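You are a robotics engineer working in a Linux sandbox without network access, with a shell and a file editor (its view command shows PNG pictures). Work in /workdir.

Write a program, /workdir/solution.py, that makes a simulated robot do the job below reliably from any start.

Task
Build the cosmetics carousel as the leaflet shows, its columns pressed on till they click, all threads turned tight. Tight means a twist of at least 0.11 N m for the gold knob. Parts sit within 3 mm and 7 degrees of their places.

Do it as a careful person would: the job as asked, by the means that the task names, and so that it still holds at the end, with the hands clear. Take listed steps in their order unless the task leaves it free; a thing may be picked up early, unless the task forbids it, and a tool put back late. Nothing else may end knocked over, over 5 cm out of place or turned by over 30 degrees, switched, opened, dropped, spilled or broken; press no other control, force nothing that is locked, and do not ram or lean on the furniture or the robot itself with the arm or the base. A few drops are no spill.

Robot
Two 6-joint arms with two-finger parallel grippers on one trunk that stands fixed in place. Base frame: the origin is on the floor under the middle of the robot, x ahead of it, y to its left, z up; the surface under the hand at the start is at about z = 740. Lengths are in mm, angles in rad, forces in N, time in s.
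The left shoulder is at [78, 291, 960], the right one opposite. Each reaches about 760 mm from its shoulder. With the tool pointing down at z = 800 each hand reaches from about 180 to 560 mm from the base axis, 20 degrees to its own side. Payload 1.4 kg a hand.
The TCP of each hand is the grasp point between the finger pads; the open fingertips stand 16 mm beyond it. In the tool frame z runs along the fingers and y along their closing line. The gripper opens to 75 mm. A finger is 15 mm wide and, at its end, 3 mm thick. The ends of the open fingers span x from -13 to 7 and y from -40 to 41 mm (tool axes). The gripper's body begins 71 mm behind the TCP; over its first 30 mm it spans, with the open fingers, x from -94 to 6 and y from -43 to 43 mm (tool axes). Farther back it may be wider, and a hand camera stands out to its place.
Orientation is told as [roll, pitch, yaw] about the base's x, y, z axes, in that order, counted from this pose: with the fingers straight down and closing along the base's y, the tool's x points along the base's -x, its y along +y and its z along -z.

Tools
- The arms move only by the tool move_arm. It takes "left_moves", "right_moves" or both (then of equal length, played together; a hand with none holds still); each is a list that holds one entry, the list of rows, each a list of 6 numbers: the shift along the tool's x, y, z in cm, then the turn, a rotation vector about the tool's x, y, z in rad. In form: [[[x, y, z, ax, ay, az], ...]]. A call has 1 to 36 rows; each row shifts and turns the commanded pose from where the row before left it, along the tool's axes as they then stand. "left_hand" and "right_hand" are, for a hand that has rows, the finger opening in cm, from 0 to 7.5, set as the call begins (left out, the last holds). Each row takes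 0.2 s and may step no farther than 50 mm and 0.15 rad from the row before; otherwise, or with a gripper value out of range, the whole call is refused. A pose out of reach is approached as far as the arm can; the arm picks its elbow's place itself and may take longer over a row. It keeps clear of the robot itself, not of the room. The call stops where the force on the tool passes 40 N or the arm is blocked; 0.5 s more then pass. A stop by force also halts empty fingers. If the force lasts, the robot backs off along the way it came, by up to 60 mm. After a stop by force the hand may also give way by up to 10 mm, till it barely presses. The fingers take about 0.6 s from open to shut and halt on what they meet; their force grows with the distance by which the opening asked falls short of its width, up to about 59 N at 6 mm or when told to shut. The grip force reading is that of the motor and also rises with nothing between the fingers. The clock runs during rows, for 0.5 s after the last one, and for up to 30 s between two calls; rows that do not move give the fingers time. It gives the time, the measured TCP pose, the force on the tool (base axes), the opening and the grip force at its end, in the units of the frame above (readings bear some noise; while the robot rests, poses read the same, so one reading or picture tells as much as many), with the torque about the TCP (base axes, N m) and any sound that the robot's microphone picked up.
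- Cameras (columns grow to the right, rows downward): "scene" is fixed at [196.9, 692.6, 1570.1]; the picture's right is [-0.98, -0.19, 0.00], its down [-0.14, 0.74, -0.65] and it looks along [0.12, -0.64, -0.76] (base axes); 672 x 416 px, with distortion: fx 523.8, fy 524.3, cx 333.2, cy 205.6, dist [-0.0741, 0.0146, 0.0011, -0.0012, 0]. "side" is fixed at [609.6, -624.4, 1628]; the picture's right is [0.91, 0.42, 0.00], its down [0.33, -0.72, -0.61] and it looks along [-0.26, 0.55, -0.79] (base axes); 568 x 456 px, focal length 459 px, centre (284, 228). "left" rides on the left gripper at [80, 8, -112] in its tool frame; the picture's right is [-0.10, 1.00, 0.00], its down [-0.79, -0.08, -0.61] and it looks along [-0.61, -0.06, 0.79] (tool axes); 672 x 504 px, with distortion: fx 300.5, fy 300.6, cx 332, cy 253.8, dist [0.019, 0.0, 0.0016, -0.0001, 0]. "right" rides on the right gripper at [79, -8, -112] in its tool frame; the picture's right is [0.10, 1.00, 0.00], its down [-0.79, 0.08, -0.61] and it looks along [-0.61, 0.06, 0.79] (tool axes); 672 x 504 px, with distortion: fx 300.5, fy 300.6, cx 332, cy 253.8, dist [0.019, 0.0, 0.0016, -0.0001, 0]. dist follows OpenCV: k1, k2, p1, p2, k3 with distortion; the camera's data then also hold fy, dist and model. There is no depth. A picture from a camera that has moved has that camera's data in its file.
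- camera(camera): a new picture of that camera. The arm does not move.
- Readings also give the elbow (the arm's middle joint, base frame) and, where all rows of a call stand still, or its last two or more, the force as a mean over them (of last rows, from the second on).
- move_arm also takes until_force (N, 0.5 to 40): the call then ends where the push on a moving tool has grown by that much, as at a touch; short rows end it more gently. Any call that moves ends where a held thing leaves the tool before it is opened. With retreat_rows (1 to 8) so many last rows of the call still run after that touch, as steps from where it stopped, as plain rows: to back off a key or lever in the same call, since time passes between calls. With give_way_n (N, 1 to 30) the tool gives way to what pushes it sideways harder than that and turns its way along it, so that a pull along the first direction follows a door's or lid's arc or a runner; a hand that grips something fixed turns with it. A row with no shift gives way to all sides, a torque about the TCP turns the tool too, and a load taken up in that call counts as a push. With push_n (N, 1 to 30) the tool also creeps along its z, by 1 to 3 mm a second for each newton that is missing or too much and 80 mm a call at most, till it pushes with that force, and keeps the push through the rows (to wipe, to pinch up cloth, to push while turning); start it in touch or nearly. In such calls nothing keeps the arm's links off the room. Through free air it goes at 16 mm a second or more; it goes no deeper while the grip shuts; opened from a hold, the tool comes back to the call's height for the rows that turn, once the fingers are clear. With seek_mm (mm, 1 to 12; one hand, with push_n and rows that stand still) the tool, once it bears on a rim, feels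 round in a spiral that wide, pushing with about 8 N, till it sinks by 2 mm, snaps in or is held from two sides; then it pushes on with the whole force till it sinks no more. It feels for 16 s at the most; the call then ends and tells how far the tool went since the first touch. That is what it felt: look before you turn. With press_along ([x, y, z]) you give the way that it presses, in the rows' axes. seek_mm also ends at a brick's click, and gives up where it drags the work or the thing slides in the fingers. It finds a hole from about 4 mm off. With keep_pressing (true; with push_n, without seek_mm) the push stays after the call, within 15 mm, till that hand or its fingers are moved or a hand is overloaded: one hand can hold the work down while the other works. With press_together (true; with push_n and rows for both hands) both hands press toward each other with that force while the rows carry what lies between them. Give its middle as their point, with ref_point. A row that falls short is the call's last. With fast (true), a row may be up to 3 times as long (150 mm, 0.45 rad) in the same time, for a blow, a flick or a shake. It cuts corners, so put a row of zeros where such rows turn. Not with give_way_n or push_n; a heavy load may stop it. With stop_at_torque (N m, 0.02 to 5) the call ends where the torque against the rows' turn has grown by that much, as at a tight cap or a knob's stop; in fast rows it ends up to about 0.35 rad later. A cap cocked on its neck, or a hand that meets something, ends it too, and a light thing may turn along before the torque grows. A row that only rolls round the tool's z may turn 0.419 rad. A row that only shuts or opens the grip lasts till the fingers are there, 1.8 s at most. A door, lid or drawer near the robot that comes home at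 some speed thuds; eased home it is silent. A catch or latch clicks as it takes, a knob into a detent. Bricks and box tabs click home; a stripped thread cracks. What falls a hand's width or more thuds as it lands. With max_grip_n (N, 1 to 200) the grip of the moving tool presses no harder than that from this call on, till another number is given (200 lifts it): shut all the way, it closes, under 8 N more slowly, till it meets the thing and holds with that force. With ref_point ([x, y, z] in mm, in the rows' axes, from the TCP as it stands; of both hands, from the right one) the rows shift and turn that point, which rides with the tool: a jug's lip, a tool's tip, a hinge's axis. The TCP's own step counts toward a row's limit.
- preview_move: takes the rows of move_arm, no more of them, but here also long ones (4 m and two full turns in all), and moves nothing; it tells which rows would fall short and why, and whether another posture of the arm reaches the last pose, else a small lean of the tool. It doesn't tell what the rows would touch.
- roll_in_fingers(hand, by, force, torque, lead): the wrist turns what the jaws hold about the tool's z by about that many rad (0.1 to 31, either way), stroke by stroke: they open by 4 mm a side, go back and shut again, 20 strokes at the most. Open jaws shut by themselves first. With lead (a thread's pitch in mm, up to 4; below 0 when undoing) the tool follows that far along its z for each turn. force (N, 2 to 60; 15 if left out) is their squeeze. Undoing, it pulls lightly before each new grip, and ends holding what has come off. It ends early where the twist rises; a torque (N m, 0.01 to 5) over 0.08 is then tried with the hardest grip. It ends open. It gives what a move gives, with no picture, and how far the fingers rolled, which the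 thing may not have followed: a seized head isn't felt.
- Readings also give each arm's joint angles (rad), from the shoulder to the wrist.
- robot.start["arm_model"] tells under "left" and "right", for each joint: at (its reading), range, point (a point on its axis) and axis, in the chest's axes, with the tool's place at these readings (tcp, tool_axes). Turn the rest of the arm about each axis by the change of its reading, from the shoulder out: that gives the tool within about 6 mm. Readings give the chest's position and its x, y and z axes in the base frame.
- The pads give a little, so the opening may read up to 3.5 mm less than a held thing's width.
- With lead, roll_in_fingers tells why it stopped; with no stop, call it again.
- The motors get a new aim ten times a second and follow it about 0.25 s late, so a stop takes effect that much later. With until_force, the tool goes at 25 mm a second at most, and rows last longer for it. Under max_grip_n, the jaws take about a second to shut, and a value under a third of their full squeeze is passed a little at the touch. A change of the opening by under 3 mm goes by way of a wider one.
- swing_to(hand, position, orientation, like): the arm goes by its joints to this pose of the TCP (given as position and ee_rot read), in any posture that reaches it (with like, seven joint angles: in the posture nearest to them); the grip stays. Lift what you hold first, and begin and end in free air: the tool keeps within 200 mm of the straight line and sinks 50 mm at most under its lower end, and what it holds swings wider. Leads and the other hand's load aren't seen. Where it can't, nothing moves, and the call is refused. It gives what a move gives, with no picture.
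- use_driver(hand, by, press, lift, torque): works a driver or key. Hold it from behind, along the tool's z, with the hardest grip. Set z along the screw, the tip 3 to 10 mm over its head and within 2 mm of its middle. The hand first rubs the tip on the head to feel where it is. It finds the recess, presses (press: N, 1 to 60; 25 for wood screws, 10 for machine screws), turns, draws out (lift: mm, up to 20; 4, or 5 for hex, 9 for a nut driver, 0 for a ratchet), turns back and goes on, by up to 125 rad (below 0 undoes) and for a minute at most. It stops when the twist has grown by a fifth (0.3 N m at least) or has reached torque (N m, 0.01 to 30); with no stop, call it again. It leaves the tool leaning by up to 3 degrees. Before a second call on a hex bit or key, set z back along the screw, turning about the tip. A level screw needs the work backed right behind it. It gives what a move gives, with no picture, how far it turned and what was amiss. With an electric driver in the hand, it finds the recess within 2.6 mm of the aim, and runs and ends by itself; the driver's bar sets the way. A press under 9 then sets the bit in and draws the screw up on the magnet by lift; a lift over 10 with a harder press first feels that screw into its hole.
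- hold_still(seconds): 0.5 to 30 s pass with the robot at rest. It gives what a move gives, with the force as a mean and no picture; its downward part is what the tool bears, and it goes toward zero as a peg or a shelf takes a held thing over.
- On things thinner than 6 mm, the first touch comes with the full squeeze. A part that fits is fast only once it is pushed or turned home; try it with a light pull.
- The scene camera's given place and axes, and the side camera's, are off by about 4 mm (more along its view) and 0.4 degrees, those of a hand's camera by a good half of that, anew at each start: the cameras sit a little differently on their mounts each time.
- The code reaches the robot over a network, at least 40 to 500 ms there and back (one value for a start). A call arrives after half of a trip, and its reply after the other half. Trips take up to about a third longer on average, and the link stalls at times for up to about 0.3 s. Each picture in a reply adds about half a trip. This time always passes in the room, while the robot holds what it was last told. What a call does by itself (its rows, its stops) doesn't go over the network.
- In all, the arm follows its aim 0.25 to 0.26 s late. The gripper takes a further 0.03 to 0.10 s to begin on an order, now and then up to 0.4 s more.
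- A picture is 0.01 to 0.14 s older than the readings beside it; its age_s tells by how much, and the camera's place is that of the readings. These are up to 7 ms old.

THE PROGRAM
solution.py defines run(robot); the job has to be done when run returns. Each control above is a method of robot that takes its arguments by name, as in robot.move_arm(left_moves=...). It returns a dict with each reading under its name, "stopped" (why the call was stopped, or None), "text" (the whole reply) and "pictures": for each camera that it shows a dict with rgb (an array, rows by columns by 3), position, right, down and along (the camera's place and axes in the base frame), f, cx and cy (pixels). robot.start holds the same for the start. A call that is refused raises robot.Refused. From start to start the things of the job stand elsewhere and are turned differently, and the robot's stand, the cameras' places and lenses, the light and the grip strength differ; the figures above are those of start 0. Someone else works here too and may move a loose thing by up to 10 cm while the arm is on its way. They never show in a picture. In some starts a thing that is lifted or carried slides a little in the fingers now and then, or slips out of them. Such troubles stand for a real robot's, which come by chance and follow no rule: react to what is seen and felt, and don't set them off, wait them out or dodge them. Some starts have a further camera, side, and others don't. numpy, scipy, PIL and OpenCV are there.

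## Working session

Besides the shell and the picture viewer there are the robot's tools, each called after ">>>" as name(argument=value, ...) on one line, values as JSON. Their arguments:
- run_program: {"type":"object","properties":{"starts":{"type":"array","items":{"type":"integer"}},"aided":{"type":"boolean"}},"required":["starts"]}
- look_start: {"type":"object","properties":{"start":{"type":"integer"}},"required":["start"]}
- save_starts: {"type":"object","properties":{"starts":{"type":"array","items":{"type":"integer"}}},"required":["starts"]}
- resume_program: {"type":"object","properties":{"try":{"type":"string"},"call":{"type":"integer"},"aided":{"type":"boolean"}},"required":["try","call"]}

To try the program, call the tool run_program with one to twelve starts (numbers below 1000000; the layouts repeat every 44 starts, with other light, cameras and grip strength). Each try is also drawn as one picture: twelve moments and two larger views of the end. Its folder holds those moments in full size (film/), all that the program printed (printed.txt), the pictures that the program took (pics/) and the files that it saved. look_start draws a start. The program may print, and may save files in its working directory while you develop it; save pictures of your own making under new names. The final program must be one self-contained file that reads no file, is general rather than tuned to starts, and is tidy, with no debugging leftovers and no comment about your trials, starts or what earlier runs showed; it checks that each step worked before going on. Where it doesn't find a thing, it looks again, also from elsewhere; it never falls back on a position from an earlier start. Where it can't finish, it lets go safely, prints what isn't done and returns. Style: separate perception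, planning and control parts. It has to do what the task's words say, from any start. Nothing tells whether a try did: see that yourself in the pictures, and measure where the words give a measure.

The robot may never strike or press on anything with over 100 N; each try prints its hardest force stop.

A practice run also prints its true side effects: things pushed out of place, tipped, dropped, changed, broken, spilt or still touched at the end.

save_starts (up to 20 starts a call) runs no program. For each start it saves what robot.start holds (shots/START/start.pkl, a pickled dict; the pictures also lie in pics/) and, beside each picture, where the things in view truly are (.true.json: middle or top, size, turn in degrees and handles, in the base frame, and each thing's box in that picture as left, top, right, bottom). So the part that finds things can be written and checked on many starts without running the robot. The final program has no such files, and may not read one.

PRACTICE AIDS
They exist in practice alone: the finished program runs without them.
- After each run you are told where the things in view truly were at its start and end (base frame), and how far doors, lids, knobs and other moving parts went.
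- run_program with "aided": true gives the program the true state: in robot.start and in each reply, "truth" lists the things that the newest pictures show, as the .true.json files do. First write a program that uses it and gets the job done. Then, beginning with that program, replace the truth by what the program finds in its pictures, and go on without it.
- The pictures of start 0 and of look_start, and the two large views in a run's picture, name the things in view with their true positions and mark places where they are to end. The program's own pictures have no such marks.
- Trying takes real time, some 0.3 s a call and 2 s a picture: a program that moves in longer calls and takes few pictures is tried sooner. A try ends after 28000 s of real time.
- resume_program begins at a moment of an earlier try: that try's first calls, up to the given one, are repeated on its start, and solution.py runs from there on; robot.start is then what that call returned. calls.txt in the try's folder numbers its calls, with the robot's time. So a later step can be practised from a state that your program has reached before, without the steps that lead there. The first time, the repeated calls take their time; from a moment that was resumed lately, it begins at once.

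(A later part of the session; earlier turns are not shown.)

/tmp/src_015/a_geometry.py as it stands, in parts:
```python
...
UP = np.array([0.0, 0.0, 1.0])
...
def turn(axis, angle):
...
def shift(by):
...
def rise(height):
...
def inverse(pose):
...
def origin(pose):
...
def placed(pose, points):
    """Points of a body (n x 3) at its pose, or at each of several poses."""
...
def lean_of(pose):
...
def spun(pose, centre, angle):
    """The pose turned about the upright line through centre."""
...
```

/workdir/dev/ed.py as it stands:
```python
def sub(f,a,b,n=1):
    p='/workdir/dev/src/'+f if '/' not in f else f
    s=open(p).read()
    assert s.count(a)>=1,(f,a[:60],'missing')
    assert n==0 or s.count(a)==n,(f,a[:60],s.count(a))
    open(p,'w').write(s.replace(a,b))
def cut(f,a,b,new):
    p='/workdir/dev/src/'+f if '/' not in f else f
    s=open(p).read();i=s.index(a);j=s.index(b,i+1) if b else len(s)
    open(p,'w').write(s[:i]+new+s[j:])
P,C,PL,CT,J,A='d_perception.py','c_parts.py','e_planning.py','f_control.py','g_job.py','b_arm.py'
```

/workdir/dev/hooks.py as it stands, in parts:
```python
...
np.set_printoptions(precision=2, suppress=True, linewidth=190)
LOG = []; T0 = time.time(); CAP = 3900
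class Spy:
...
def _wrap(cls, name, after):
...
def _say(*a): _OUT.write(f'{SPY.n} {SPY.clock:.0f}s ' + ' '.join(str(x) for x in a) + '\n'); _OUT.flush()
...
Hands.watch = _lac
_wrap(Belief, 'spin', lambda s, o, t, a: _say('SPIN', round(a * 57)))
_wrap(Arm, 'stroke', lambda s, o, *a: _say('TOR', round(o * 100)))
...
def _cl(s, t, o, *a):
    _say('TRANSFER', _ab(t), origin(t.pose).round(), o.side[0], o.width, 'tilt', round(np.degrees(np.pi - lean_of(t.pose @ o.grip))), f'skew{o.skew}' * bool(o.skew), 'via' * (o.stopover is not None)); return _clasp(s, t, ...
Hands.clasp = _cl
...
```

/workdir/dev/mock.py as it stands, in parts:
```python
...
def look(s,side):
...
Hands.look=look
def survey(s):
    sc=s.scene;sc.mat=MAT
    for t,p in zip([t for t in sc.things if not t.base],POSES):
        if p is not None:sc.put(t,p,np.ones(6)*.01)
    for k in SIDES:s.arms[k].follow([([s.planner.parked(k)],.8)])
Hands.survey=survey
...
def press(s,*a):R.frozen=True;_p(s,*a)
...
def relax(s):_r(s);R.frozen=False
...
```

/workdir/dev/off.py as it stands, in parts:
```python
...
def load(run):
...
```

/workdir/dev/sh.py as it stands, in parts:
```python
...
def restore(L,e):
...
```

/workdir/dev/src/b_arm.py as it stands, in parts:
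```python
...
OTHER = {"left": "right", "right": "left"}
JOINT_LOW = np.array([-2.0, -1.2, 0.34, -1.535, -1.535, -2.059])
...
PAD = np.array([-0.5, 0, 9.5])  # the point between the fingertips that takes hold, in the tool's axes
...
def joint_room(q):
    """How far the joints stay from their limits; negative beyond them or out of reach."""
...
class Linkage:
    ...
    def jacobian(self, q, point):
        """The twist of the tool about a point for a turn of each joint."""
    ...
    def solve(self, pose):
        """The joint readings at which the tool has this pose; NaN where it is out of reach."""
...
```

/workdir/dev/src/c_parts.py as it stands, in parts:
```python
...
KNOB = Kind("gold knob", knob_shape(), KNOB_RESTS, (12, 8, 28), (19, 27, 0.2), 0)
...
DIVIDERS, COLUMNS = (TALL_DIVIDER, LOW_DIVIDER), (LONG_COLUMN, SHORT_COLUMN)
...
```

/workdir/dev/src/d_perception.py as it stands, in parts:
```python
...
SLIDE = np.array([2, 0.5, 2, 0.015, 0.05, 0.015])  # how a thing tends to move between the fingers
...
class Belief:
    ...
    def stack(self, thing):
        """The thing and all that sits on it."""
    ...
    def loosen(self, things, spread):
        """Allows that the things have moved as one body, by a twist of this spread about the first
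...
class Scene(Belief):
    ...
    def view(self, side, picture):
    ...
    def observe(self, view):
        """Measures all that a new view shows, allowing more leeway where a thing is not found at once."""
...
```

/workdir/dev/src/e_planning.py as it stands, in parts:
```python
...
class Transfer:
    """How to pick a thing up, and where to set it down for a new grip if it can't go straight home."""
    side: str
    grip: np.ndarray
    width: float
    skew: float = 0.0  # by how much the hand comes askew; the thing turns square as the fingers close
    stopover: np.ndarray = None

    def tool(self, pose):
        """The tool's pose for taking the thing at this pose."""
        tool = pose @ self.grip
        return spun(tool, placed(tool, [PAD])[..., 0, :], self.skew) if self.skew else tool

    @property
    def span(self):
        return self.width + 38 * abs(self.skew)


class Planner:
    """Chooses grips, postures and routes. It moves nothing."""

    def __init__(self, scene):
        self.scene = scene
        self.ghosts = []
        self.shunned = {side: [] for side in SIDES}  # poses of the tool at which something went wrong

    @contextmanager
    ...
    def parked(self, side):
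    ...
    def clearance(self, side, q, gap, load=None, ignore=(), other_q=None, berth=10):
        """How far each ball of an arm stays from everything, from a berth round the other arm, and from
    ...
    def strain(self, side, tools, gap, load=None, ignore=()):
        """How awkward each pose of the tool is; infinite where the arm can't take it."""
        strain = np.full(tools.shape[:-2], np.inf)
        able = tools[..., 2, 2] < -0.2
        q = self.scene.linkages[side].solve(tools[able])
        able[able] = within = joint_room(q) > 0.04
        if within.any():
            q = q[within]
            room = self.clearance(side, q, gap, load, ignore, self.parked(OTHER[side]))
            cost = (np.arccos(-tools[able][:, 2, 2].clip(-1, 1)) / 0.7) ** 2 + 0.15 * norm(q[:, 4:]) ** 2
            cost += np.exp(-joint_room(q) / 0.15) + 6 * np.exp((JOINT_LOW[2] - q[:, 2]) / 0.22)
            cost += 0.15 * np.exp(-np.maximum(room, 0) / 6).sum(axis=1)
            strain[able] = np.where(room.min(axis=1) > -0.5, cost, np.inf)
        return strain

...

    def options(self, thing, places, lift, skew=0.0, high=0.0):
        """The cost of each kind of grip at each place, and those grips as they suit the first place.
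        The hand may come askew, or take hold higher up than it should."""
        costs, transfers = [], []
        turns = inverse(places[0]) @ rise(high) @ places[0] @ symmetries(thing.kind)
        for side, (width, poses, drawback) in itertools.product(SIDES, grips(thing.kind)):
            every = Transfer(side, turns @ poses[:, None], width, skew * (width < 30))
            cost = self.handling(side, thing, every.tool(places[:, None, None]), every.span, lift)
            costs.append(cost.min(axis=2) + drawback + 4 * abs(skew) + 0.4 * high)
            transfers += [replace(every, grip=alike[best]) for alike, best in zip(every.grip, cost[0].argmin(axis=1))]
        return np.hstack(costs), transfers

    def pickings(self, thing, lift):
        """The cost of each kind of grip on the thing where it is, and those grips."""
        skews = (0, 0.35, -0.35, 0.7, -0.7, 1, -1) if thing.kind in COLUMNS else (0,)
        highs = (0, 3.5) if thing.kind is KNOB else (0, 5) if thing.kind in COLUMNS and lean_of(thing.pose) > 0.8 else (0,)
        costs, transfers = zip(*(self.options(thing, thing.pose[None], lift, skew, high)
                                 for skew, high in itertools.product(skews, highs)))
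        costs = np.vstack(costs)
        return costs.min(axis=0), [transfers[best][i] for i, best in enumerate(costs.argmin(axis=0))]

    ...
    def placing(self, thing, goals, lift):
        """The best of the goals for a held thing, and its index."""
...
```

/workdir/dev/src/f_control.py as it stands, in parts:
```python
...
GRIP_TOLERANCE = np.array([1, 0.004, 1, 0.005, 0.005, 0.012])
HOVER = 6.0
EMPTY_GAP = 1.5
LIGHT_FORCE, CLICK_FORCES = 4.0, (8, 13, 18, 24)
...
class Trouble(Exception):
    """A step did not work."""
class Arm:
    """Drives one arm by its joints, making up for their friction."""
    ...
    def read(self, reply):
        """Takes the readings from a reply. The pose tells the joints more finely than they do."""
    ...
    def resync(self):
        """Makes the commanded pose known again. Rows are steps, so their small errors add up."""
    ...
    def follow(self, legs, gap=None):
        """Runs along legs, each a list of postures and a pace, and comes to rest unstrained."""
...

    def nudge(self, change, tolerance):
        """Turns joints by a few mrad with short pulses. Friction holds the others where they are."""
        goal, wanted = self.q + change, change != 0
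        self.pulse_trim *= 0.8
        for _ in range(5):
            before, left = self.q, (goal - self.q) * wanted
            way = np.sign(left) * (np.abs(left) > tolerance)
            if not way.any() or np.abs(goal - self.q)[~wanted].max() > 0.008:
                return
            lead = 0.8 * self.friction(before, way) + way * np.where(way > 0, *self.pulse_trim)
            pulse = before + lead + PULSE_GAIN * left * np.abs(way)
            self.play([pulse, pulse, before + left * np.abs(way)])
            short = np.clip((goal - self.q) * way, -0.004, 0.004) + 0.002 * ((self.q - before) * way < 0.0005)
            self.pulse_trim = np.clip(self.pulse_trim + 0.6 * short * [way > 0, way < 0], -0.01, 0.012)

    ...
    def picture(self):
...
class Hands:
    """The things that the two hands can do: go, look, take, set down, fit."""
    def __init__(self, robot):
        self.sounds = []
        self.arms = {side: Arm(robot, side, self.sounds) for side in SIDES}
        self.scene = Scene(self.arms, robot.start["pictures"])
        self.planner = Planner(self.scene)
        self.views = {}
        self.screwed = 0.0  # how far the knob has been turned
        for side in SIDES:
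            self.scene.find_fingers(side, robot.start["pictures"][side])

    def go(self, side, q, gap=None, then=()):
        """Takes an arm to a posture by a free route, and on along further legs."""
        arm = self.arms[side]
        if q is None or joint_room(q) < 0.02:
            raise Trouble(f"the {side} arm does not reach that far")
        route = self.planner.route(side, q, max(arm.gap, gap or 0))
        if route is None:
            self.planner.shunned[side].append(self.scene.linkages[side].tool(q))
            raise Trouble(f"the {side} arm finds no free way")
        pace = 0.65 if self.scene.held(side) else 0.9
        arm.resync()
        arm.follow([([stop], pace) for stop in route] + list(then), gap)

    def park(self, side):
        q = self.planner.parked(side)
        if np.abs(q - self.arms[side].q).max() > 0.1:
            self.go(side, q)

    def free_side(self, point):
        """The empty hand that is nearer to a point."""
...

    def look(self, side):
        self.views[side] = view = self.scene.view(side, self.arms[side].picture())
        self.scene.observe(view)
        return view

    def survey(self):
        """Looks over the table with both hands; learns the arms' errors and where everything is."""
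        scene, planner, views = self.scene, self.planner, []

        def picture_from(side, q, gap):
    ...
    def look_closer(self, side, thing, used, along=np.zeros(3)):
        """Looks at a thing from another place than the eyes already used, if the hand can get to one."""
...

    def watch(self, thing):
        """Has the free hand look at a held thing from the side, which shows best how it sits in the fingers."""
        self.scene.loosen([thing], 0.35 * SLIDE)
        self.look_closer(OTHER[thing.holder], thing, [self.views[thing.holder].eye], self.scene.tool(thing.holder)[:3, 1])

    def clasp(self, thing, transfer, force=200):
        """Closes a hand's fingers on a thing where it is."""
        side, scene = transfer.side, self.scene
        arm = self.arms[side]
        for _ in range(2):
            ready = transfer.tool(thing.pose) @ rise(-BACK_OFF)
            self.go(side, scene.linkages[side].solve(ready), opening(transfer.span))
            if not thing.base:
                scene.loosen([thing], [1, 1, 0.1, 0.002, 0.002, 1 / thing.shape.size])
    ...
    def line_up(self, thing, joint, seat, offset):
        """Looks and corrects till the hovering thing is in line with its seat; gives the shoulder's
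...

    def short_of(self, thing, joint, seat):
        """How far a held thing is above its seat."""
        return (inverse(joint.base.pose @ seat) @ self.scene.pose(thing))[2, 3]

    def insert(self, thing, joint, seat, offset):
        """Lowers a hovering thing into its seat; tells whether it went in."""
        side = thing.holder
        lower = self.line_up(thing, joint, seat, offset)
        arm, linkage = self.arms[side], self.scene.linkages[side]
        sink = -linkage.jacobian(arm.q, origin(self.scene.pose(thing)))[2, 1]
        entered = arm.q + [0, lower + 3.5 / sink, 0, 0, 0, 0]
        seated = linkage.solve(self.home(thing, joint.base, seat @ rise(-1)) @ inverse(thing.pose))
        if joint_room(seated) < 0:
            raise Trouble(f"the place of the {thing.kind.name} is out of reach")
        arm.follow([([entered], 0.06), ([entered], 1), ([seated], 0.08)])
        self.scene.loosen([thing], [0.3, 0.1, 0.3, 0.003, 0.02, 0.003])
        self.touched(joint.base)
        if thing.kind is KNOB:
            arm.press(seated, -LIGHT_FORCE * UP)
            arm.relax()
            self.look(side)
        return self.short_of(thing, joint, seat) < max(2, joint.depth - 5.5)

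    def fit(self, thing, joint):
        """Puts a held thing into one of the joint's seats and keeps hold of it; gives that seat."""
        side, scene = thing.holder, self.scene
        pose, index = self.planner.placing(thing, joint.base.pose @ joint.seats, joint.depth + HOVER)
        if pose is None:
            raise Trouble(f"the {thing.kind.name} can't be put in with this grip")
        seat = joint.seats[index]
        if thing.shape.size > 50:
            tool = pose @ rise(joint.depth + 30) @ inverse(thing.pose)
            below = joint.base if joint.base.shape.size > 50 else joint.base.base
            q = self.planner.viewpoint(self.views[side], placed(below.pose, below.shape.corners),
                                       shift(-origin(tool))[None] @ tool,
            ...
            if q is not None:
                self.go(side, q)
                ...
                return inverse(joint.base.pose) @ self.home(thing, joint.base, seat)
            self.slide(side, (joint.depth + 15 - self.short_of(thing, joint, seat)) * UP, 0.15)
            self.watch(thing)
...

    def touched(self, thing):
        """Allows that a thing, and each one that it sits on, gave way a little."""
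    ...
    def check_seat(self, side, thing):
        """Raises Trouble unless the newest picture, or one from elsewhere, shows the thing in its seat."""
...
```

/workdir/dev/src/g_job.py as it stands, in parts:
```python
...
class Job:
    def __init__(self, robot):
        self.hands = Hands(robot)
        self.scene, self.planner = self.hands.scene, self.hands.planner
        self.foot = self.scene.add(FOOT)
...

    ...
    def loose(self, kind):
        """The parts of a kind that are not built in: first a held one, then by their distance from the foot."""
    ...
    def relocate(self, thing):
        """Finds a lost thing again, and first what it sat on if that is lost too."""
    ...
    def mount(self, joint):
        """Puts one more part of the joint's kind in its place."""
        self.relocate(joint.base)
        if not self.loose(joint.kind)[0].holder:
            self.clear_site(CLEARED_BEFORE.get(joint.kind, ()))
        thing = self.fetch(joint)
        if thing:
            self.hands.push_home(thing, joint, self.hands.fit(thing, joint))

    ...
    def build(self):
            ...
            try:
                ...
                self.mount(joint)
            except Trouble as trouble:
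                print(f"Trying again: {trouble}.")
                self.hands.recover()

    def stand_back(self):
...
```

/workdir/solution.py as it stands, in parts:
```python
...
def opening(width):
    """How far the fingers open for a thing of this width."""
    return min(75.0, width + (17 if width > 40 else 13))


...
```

```bash
cd /workdir; python - <<'E'
exec(open('/workdir/dev/ed.py').read())
cut(PL,"    skew: float = 0.0  #","class Planner:",'''    skew: float = 0.0  # by how much the hand comes askew; the thing turns square as the fingers close
    roll: float = 0.0  # the same about the hand's own axis
    stopover: np.ndarray = None

    def tool(self, pose):
        """The tool's pose for taking the thing at this pose."""
        tool = pose @ self.grip @ turn(Z, self.roll)
        return spun(tool, placed(tool, [PAD])[..., 0, :], self.skew) if self.skew else tool

    @property
    def span(self):
        return self.width + 38 * abs(self.skew) + 5 * abs(self.roll)


''')
sub(PL,"def options(self, thing, places, lift, skew=0.0, high=0.0):","def options(self, thing, places, lift, skew=0.0, roll=0.0, high=0.0):")
sub(PL,"width, skew * (width < 30))","width, skew * (width < 30), roll)")
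sub(PL,"+ 4 * abs(skew) + 0.4 * high)","+ 4 * abs(skew) + 40 * abs(roll) + 0.4 * high)")
cut(PL,"        highs = (0, 3.5)","        costs = np.vstack(costs)",'''        rolls = (0, 0.3, -0.3, 0.6, -0.6) if thing.kind is KNOB else (0,)
        highs = (0, 3.5) if thing.kind is KNOB else (0, 5) if lean_of(thing.pose) > 0.8 else (0,)
        costs, transfers = zip(*(self.options(thing, thing.pose[None], lift, *variant)
                                 for variant in itertools.product(skews, rolls, highs)))
''')
sub(PL,"""            cost += np.exp(-joint_room(q) / 0.15) + 6 * np.exp((JOINT_LOW[2] - q[:, 2]) / 0.22)
""","""            cost += np.exp(-joint_room(q) / 0.15)
            cost += (6 + 18 * q[:, 3] ** 2) * np.exp((JOINT_LOW[2] - q[:, 2]) / 0.22)  # a stretched arm shakes
""")
# control
sub(CT,"""        self.views = {}
""","""        self.views = {}
        self.watcher = None  # the hand that stands watching the other one at work
""")
sub(CT,"""        arm.resync()
        arm.follow([([stop], pace)""","""        self.watcher = None if self.watcher == side else self.watcher
        arm.resync()
        arm.follow([([stop], pace)""")
cut(CT,"    def look(self, side):","    def survey(",'''    def look(self, side):
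        """Takes a picture and learns from it, after one from the other hand if that is watching."""
        if self.watcher == OTHER[side]:
            self.look(self.watcher)
        self.views[side] = view = self.scene.view(side, self.arms[side].picture())
        self.scene.observe(view)
        return view

''')
cut(CT,"    def watch(self","    def clasp(",'''    def watch(self, thing):
        """Has the free hand watch a held thing from the side, which shows best how it sits in the fingers."""
        side = thing.holder
        self.scene.loosen([thing], 0.35 * SLIDE)
        self.look_closer(OTHER[side], thing, [self.views[side].eye], self.scene.tool(side)[:3, 1])
        self.watcher = OTHER[side] if thing.seen else None

''')
sub(CT,"""        q = self.planner.parked(side)
        if np.abs""","""        q, self.watcher = self.planner.parked(side), None
        if np.abs""")
cut(CT,"    def short_of(self","    def fit(self",'''    def short_of(self, thing, joint, seat):
        """How far a held thing is above its seat; for a divider, its higher end."""
        pose = inverse(joint.base.pose @ seat) @ self.scene.pose(thing)
        return pose[2, 3] + abs(pose[2, 0]) * joint.girth * (thing.kind in DIVIDERS)

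    def insert(self, thing, joint, seat, offset):
        """Lowers a hovering thing into its seat; tells whether it went in."""
        side = thing.holder
        lower = self.line_up(thing, joint, seat, offset)
        arm, linkage = self.arms[side], self.scene.linkages[side]
        sink = -linkage.jacobian(arm.q, origin(self.scene.pose(thing)))[2, 1]
        arm.lower(lower + ENTERED / sink, 1.2 / sink)
        home, pose = self.home(thing, joint.base, seat @ rise(-1)), self.scene.pose(thing)
        if thing.kind in DIVIDERS:
            home = shift(origin(home - pose)) @ pose
        seated = linkage.solve(home @ inverse(thing.pose))
        if joint_room(seated) < 0:
            raise Trouble(f"the place of the {thing.kind.name} is out of reach")
        arm.follow([([seated], 0.08)])
        self.scene.loosen([thing], [0.3, 0.1, 0.3, 0.003, 0.02, 0.003])
        self.touched(joint.base)
        if thing.kind is KNOB:
            arm.press(seated, -LIGHT_FORCE * UP)
            arm.relax()
        if thing.kind is KNOB or self.watcher:
            self.look(side)
        return self.short_of(thing, joint, seat) < max(2, joint.depth - 5)

''')
sub(CT,"HOVER = 6.0\n","HOVER, ENTERED = 6.0, 4.0  # how far a part is above its entry before it goes in, and below it once it is caught\n")
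sub(CT,"    def nudge(self",'''    def lower(self, angle, tolerance):
        """Turns the shoulder alone down by an angle, aiming farther if it falls short."""
        goal = self.q[1] + angle
        for aim in (goal, goal + 2 * tolerance):
            if self.q[1] < goal - tolerance:
                self.follow([([np.r_[self.q[0], aim, self.q[2:]]], 0.06)])

    def nudge(self''')
sub(J,"""        self.relocate(joint.base)
        if not self.loose(joint.kind)[0].holder:
""","""        self.relocate(joint.base)
        if not self.loose(joint.kind)[0].holder:
            for rider in self.scene.stack(joint.base)[1:]:
                if rider.lost or not rider.seated:
                    self.hands.check_seat(self.hands.free_side(origin(rider.pose)), rider)
""")
sub('/workdir/dev/hooks.py',"CAP = 3900","CAP = 6000")
sub('/workdir/dev/hooks.py',"_wrap(Belief, 'spin'","""_lo = Arm.lower
def _low(s, a, tol):
    g = s.q[1] + a; n = SPY.n; _lo(s, a, tol); _say('  low', *[round((g - e['q'][1]) / tol * 1.2, 1) for e in LOG[n + 1:]])
Arm.lower = _low
_wrap(Belief, 'spin'""")
sub('/workdir/dev/hooks.py',"f'skew{o.skew}' * bool(o.skew),","f'skew{o.skew}' * bool(o.skew), f'roll{o.roll}' * bool(o.roll),")
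E
cat dev/mockall.sh; (python dev/mock.py 22 38 39 11 16 > /tmp/m1.txt 2>&1 &  python dev/mock.py 37 17 21 10 13 4 > /tmp/m2.txt 2>&1; wait); cat /tmp/m1.txt /tmp/m2.txt | cut -c1-330 | awk '!s[$0]++' | head -50
```

```text
python dev/mock.py 0 3 5 10 13 16 > /tmp/m1 2>&1 & python dev/mock.py 20 21 26 37 38 39 > /tmp/m2 2>&1; wait; cat /tmp/m1 /tmp/m2 | awk '!s[$0]++' | cut -c1-250 | head -50
   pick l [650.  88. 748.] ..............[O32][O32][O32][O32][O32]
   pick r [650.  88. 748.] ..................[O32]
   place l [ 580. -157.  772.] ..................+
   place r [ 580. -157.  772.] +++++++++b.++++++++
The carousel is built.
22 52 cpu 992 s 393 115 grR22 scR45> gkR56> lcR30> ltL45> ltR53 tdR23 tdR38 @ltR38 tdR23 tdR38 lcR30 mtR38 ldR30 ldR38 @mtR60 ldR23 ldR38 scR45 stR45 scR37 bpR45 gkR41 @tdL67 @gkR45
38 40 cpu 976 s 379 108 grR30 gkR60> ltL45 tdR30 tdR45 @ltR38 tdL30 tdL45 lcL37 mtR45 ldR38 ldL38 ldR45 ldL53 scR45 stL45 scR52> scL30 bpR45 gkR26 @tdL63 @gkR60
39 33 cpu 944 s 371 105 grR22 scR46> ltL45 tdR15 tdR30 tdL38 tdR15 lcR22 mtR30 ldR23 ldR30 @mtR30 ldR23 ldR30 scR15 stR45 scR47> scL30 bpR38 gkR38 @tdL63 @gkR38
11 31 cpu 888 s 345 100 grR8 ltL38 tdR8 tdR0 tdR15 tdR8 lcR30 mtR30 ldR15 ldR23 ldR0 ldR7 scR22 stR30 scR23 bpR23 gkL52> gkL30 @tdL43 @gkR37
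16 44 cpu 943 s 361 104 grR8 ltL30 tdR0 tdR0 tdR15 tdR15 lcR7 mtR22 ldR15 ldR7 ldR15 ldR15 scR22 stR30 scR33> scL37 bpR23 gkR47> gkL37 @tdL43 @gkR38
Traceback (most recent call last):
  File "/workdir/dev/mock.py", line 57, in <module>
    try:run(R)
        ~~~^^^
  File "/tmp/sol_7239.py", line 2440, in run
    job.build()
    ~~~~~~~~~^^
  File "/tmp/sol_7239.py", line 2423, in build
    self.mount(joint)
    ~~~~~~~~~~^^^^^^^
  File "/tmp/sol_7239.py", line 2376, in mount
    self.hands.push_home(thing, joint, self.hands.fit(thing, joint))
                                       ~~~~~~~~~~~~~~^^^^^^^^^^^^^^
  File "/tmp/sol_7239.py", line 2081, in fit
    self.watch(thing)
  File "/tmp/sol_7239.py", line 1888, in watch
    self.look_closer(OTHER[side], thing, [self.views[side].eye], self.scene.tool(side)[:3, 1])
    ~~~~~~~~~~~~~~~~^^^^^^^^^^^^^^^^^^^^^^^^^^^^^^^^^^^^^^^^^^^^^^^^^^^^^^^^^^^^^^^^^^^^^^^^^^
  File "/tmp/sol_7239.py", line 1877, in look_closer
    pose, view = self.scene.pose(thing), self.views[side]
                                         ~~~~~~~~~~^^^^^^
KeyError: 'left'
37 35 cpu 934 s 367 105 grR22 ltL30 tdL23 tdR23 tdR30 tdL38 lcL30 mtR30 ldR23 ldL30 ldR38 ldR38 scL53> scR43> scL38 stL38 scR38 bpR45 gkL45 @tdL67 @gkR45
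17 22 cpu 890 s 349 100 grR30 ltL45 tdR23 tdL38 tdR45 tdL53 lcL52 mtR45 ldR30 ldR45 ldL53 ldL60 scL53 @scL53 stL45 scL45 bpR45 gkR49 @tdL63 @gkR52
21 29 cpu 941 s 365 105 grR23 ltL30 tdR15 tdR23 tdL15 tdR23 lcR45 mtR30 ldR15 ldR15 ldL22 ldR0> ldR37 scL37 stR37 scR31> scR30 bpR37 gkR41 @tdL43 @gkR45
10 8 cpu 97 s 37 11 grR8 ltR30 tdR0
13 25 cpu 885 s 341 101 grR15 ltL37 tdR8 tdR8 tdR15 tdR15 lcR30 mtR23 ldR15 ldR15 ldR23 ldR23 scR23 stR30 scR35> scL30 bpR30 gkL49 @tdL51 @gkR30
4 4 cpu 95 s 38 11 grR8 ltR45 tdR8
```

```bash
cd /workdir; python - <<'E'
exec(open('/workdir/dev/ed.py').read())
sub(CT,"max(2, joint.depth - 5)","max(2, joint.depth - 4.5)")
sub(CT,"(joint.depth + 15 - self.short_of","(joint.depth + 18 - self.short_of")
sub(CT,"""        side = thing.holder
        pose = self.planner.placing(thing, places, 20)[0]
""","""        side = thing.holder
        self.park(OTHER[side])
        pose = self.planner.placing(thing, places, 20)[0]
""")
sub(CT,"""        side, scene = thing.holder, self.scene
        pose, index =""","""        side, scene = thing.holder, self.scene
        self.park(OTHER[side])
        pose, index =""")
sub(CT,"""        if route is None:
            self.planner.shunned""","""        if route is None or self.planner.clearance(side, q, arm.gap if gap is None else gap, berth=0).min() < -5:
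            self.planner.shunned""")
sub(J,"""            except Trouble as trouble:
                print(f"Trying""","""            except (Trouble, self.refused) as trouble:
                print(f"Trying""")
sub(J,"""        self.hands = Hands(robot)
""","""        self.hands, self.refused = Hands(robot), robot.Refused
""")
sub(J,"""    except Trouble as trouble:
        print(f"Not done: {trouble}.")
    job.stand_back()""","""    except (Trouble, robot.Refused) as trouble:
        print(f"Not done: {trouble}.")
    finally:
        job.stand_back()""")
sub('/workdir/dev/mock.py',"s.planner.parked(k)],.8)])","s.planner.parked(k)],.8)]);s.look(k)")
E
for r in 13 18; do python dev/tr.py 016_start44$r | grep -B1 -A1 "did not close" | cut -c1-400; done; python dev/tr.py 016_start4437 | grep -m1 " mt2 " | cut -c1-1800
```

```text
352 729s sc17 [418. -23. 748.] r 22 tilt 23 r mt2!:94/5 g(49.1,) 49.2 r mt2!:58/8
359 746s TROUBLE the fingers did not close on the short column
359 746s sc17 [418. -21. 750.] r 22 tilt 8 r mt2:85/21 t(-5 -4 -6 6) g(0, 200) 20.9 r mt2:88/21 sc17*:98/45 r mt2:79/65 sc17*:97/48 t(10 5 7 7) t(9 2 0 7) REPLY {heard: snap} None s1.3 p8 g(34.9,) 35.0 r mt2:78/69 OK [-0.3 0.3 1.1 0.7 0.1 0.1]
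377 773s sc18 [515. -95. 748.] r 22 tilt 22 r mt2!:0/0 g(49.2,) 48.8 r mt2!:25/2
385 792s TROUBLE the fingers did not close on the short column
385 792s sc18 [516. -96. 749.] r 22 tilt 7 r mt2!:79/12 t(0 3 1 0) g(0, 200) 21.0 r mt2!:83/12 sc18*:94/60 r mt2:69/62 sc18*:91/62 t(11 -3 -1 2) t(12 -2 -1 2) REPLY {heard: snap} None s1.9 p8 g(35.0,) 35.3 r mt2:77/70 OK [-0.6 -0.4 1.3 0.1 0.3 1.6]
199 412s mt2 [580. -284. 748.] r 14 tilt 30 r lc16!:0/0 t(-3 -4 -3 -2) g(0, 200) 12.9 r mt2*:83/83 lc16!:0/0 r mt2*:76/83 lc16:77/80 r mt2*:81/85 lc16!:0/0 t(7 2 -5 -9) t(6 1 -3 -0) r mt2*:81/84 lc16!:0/0 t(7 2 -2 -0) s11.7 l mt2*:71/92 lc16:71/82 ACROSS True [-0.3 -0.1 0.9 0.1 0.4 -0. ] r mt2*:81/84 lc16!:0/0 t(11 -7 2 -1) t(11 2 4 -1) r mt2*:82/84 lc16!:0/0 t(11 2 3 -2) t(11 1 0 -3) s10.9 r mt2*:82/85 lc16!:0/0 t(7 -11 -8 1) t(7 2 -0 2) s10.6 r mt2*:81/84 lc16!:0/0 t(12 5 7 -2) t(12 -4 2 -3) r mt2*:81/86 lc16!:0/0 t(12 -3 0 -3) t(12 2 -0 -3) s10.6 l mt2*:74/82 lc16:56/22 ACROSS True [-0.7 -0.1 -0.1 -0.1 0.2 -0.2] r mt2*:82/84 lc16!:0/0 t(4 -7 9 -3) t(4 1 -2 -3) r mt2*:83/85 lc16!:0/0 t(4 1 -4 -3) t(3 1 -2 -3) s10.6 r mt2*:81/85 lc16!:0/0 t(7 -2 -11 -1) t(6 4 1 -0) s10.2
```

```bash
cd /workdir; cat > /tmp/a.py <<'E'
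import sys;sys.argv=['x']
exec(open('/workdir/dev/sh.py').read())
for run,a,b in(('016_start4413',353,359),('016_start4418',378,385)):
  L=load(run);np.set_printoptions(precision=3)
  e=[e for e in L[a:b] if 'state' in e][0];job=restore(L,e);sc=job.scene;pl=job.planner;print(origin(job.foot.pose))
  for e in L[a:b]:
    o=e['out']
    if e['call']=='move_arm':
        s=e.get('side','right');q=e.get('q')
        if q is None:continue
        r=pl.clearance(s,q,35);lk=sc.linkages[s]
        print(e['n'],s,q,((e['aim']-q)*1e3).round(),origin(lk.tool(q)).round(),(origin(lk.tool(e['aim'])-lk.tool(q))).round(),o[s+'_ft_force'],np.argsort(r)[:4],np.sort(r)[:4].round(1))
E
python /tmp/a.py;  python dev/sh.py 016_start4413 353 356 016_start4418 378 383 016_start4437 222 232 275
```

```text
Traceback (most recent call last):
  File "/tmp/a.py", line 5, in <module>
    e=[e for e in L[a:b] if 'state' in e][0];job=restore(L,e);sc=job.scene;pl=job.planner;print(origin(job.foot.pose))
                                                 ~~~~~~~^^^^^
  File "<string>", line 6, in restore
  File "/tmp/sol_7284.py", line 2266, in __init__
    self.hands, self.refused = Hands(robot), robot.Refused
                                             ^^^^^^^^^^^^^
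AttributeError: 'types.SimpleNamespace' object has no attribute 'Refused'
Traceback (most recent call last):
  File "/workdir/dev/sh.py", line 18, in <module>
    v=list(map(int,a.split(',')));e=[e for e in L if 'state' in e and e['n']>=v[0]][0];sc=restore(L,e).scene
                                                                                          ~~~~~~~^^^^^
  File "/workdir/dev/sh.py", line 6, in restore
    Hands.__init__=init;job.__init__(types.SimpleNamespace(start=L[0]['out']));Hands.__init__=oi
                        ~~~~~~~~~~~~^^^^^^^^^^^^^^^^^^^^^^^^^^^^^^^^^^^^^^^^^^
  File "/tmp/sol_7285.py", line 2266, in __init__
    self.hands, self.refused = Hands(robot), robot.Refused
                                             ^^^^^^^^^^^^^
AttributeError: 'types.SimpleNamespace' object has no attribute 'Refused'
```

View /workdir/dev/m.png

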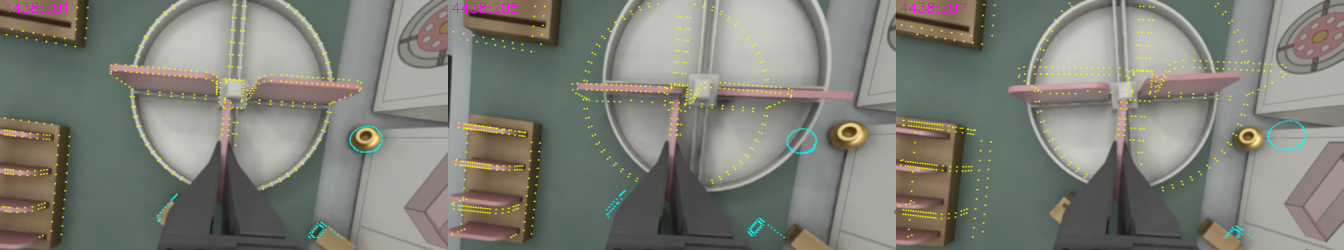

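```bash
cd /workdir; sed -i "s/types.SimpleNamespace(start=L\[0\]\['out'\])/types.SimpleNamespace(start=L[0]['out'],Refused=OSError)/" dev/sh.py; grep -n SimpleNamespace dev/rs.py dev/kn.py | cut -c1-200; python /tmp/a.py;  python dev/sh.py 016_start4413 353 356 016_start4418 378 383 016_start4437 222 275
```

```text
dev/rs.py:9:    Scene.view=view;job=Job(types.SimpleNamespace(start=st));job.hands.survey();Scene.view=ov
[ 459.232 -129.52   747.965]
354 right [0.749 0.778 1.329 0.98  0.374 1.479] [-2. -9.  9. -8. -2.  1.] [401.  -8. 826.] [ 1. -0.  2.] [-1.1, -0.8, -1.1] [34 33 50 49] [20.8 21.8 22.5 23.4]
356 right [0.722 0.815 1.386 0.852 0.361 1.449] [-13.  16.  14. -22.   9.  -6.] [412. -12. 797.] [  3.  -7. -10.] [-1.9, 1.9, 3.3] [49 50 51 52] [3.1 3.5 5.2 7.5]
358 right [0.762 0.756 1.326 0.978 0.36  1.487] [-2. -1. -8.  4.  1.  2.] [399.   1. 836.] [2. 0. 2.] [2.0, 1.3, 0.1] [0 1 2 3] [30. 30. 30. 30.]
[415.592 -30.211 747.741]
380 right [ 0.331  1.163  0.611  1.475 -0.414 -1.78 ] [  0.   4.  -5. -16.   1.  -7.] [ 519. -116.  828.] [ 4.  2. -1.] [-1.9, 0.0, -0.8] [49 50 51 33] [19.9 19.9 26.2 27.3]
382 right [ 0.357  1.145  0.768  1.285 -0.404 -1.75 ] [11. 20.  1. -3. -6.  4.] [ 523. -103.  797.] [ -5.   5. -10.] [1.0, -1.5, 3.0] [33 34 35 36] [3.9 4.3 5.8 8.4]
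384 right [ 0.32   1.166  0.575  1.467 -0.402 -1.786] [ 2. -4. -6.  4.  1.  1.] [ 532. -120.  835.] [0. 1. 3.] [4.7, 1.0, 0.1] [34  0  2  1] [29.8 30.  30.  30. ]
```

View /workdir/dev/m.png

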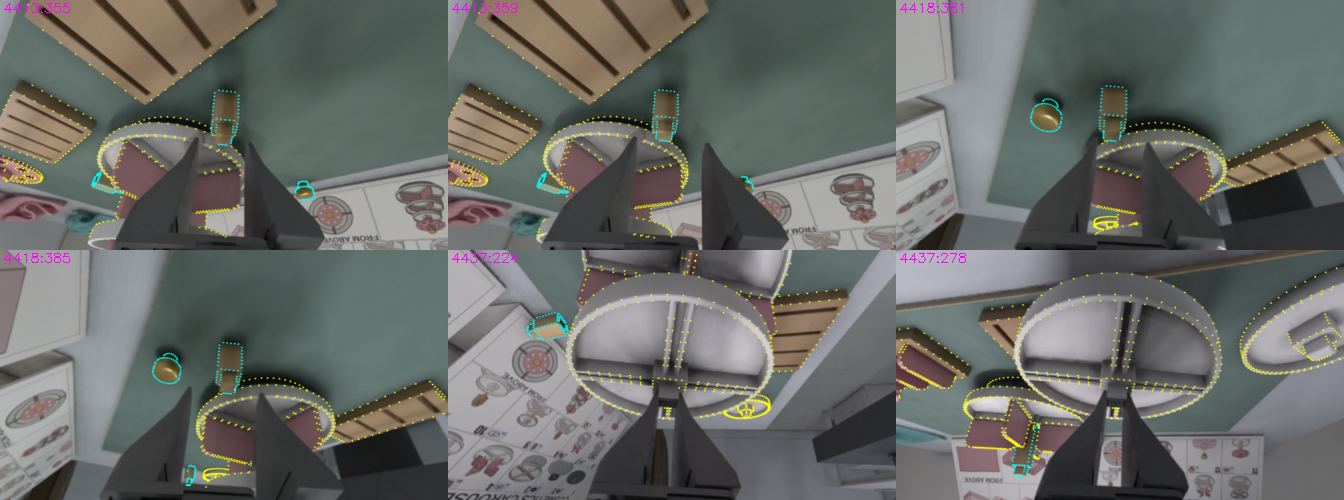

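```bash
cd /workdir; sed -i "s/types.SimpleNamespace(start=st)/types.SimpleNamespace(start=st,Refused=OSError)/" dev/rs.py; python - <<'E'
exec(open('/workdir/dev/ed.py').read())
sub(PL,"(17 if width > 40 else 13)","(17 if width > 10 else 13)")
E
(python dev/mock.py 22 38 39 11 > /tmp/m1.txt 2>&1 &  python dev/mock.py 16 10 20 5 19 > /tmp/m2.txt 2>&1; wait); cat /tmp/m1.txt /tmp/m2.txt | cut -c1-330 | awk '!s[$0]++' | head -50; cat dev/src/*.py dev/hooks.py > solution.py; python -c "import solution"
```

```text
   pick l [650.  88. 748.] ..............[O32][O32][O32][O32][O32]
   pick r [650.  88. 748.] ..................[O32]
   place l [ 580. -157.  772.] ..................+
   place r [ 580. -157.  772.] +++++++++b.++++++++
The carousel is built.
22 42 cpu 988 s 393 117 grR22 scR45> gkR56> lcR30> ltL45> ltR53 tdR23 tdR38 @ltR38 tdR23 tdR38 lcR30 mtR38 ldR30 ldR38 @mtR60 ldR23 ldR38 scR45 stR45 scR37 bpR45 gkR41 @tdL67 @gkR45
38 34 cpu 977 s 379 110 grR30 gkR60> ltL45 tdR30 tdR45 @ltR38 tdL30 tdL45 lcL37 mtR45 ldR38 ldL38 ldR45 ldL53 scR45 stL45 scR52> scL30 bpR45 gkR26 @tdL63 @gkR60
39 40 cpu 946 s 371 107 grR22 scR46> ltL45 tdR15 tdR30 tdL38 tdR15 lcR22 mtR30 ldR23 ldR30 @mtR30 ldR23 ldR30 scR15 stR45 scR47> scL30 bpR38 gkR38 @tdL63 @gkR38
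11 31 cpu 886 s 343 102 grR8 ltL38 tdR8 tdR0 tdR15 tdR8 lcR30 mtR30 ldR15 ldR23 ldR0 ldR7 scR22 stR30 scR23 bpR23 gkL52> gkL30 @tdL43 @gkR37
16 42 cpu 944 s 361 106 grR8 ltL30 tdR0 tdR0 tdR15 tdR15 lcR7 mtR22 ldR15 ldR7 ldR15 ldR15 scR22 stR30 scR33> scL37 bpR23 gkR47> gkL37 @tdL43 @gkR38
10 26 cpu 911 s 349 105 grR8 ltR30 tdR0 tdR8 tdR0 tdR0 lcR31> lcR38 ldR8> mtR23 ldR8 ldR8 ldR0 ldR0 scR7 stR15 scR15 bpR15 gkR23 @tdL55 @gkR30
20 38 cpu 862 s 332 102 grR29 gkR23> ltR37 tdR0 tdR0 tdR15 tdR8 lcR15 mtR23 ldR15 ldR15 ldR8 ldR8 scR23 stR36 scR37 bpR23 gkR26 @tdL47 @gkR38
5 27 cpu 909 s 353 103 grR23 ltL22 tdL15 tdL15 tdL30 tdL30 lcR53> lcR30 mtR37 ldL22 ldL30 ldL30 ldR23 scR37 stL23 scR45 bpR45 gkL38 @tdR43 @gkL45
19 25 cpu 899 s 348 103 grR22 lcR0> ltL22 tdR8 tdR8 tdL15 tdR15 lcR8 mtR15 ldR7 ldR7 ldR7 ldR7 scL30 stR38 scR15 bpR22 gkL38 @tdL43 @gkR30
```

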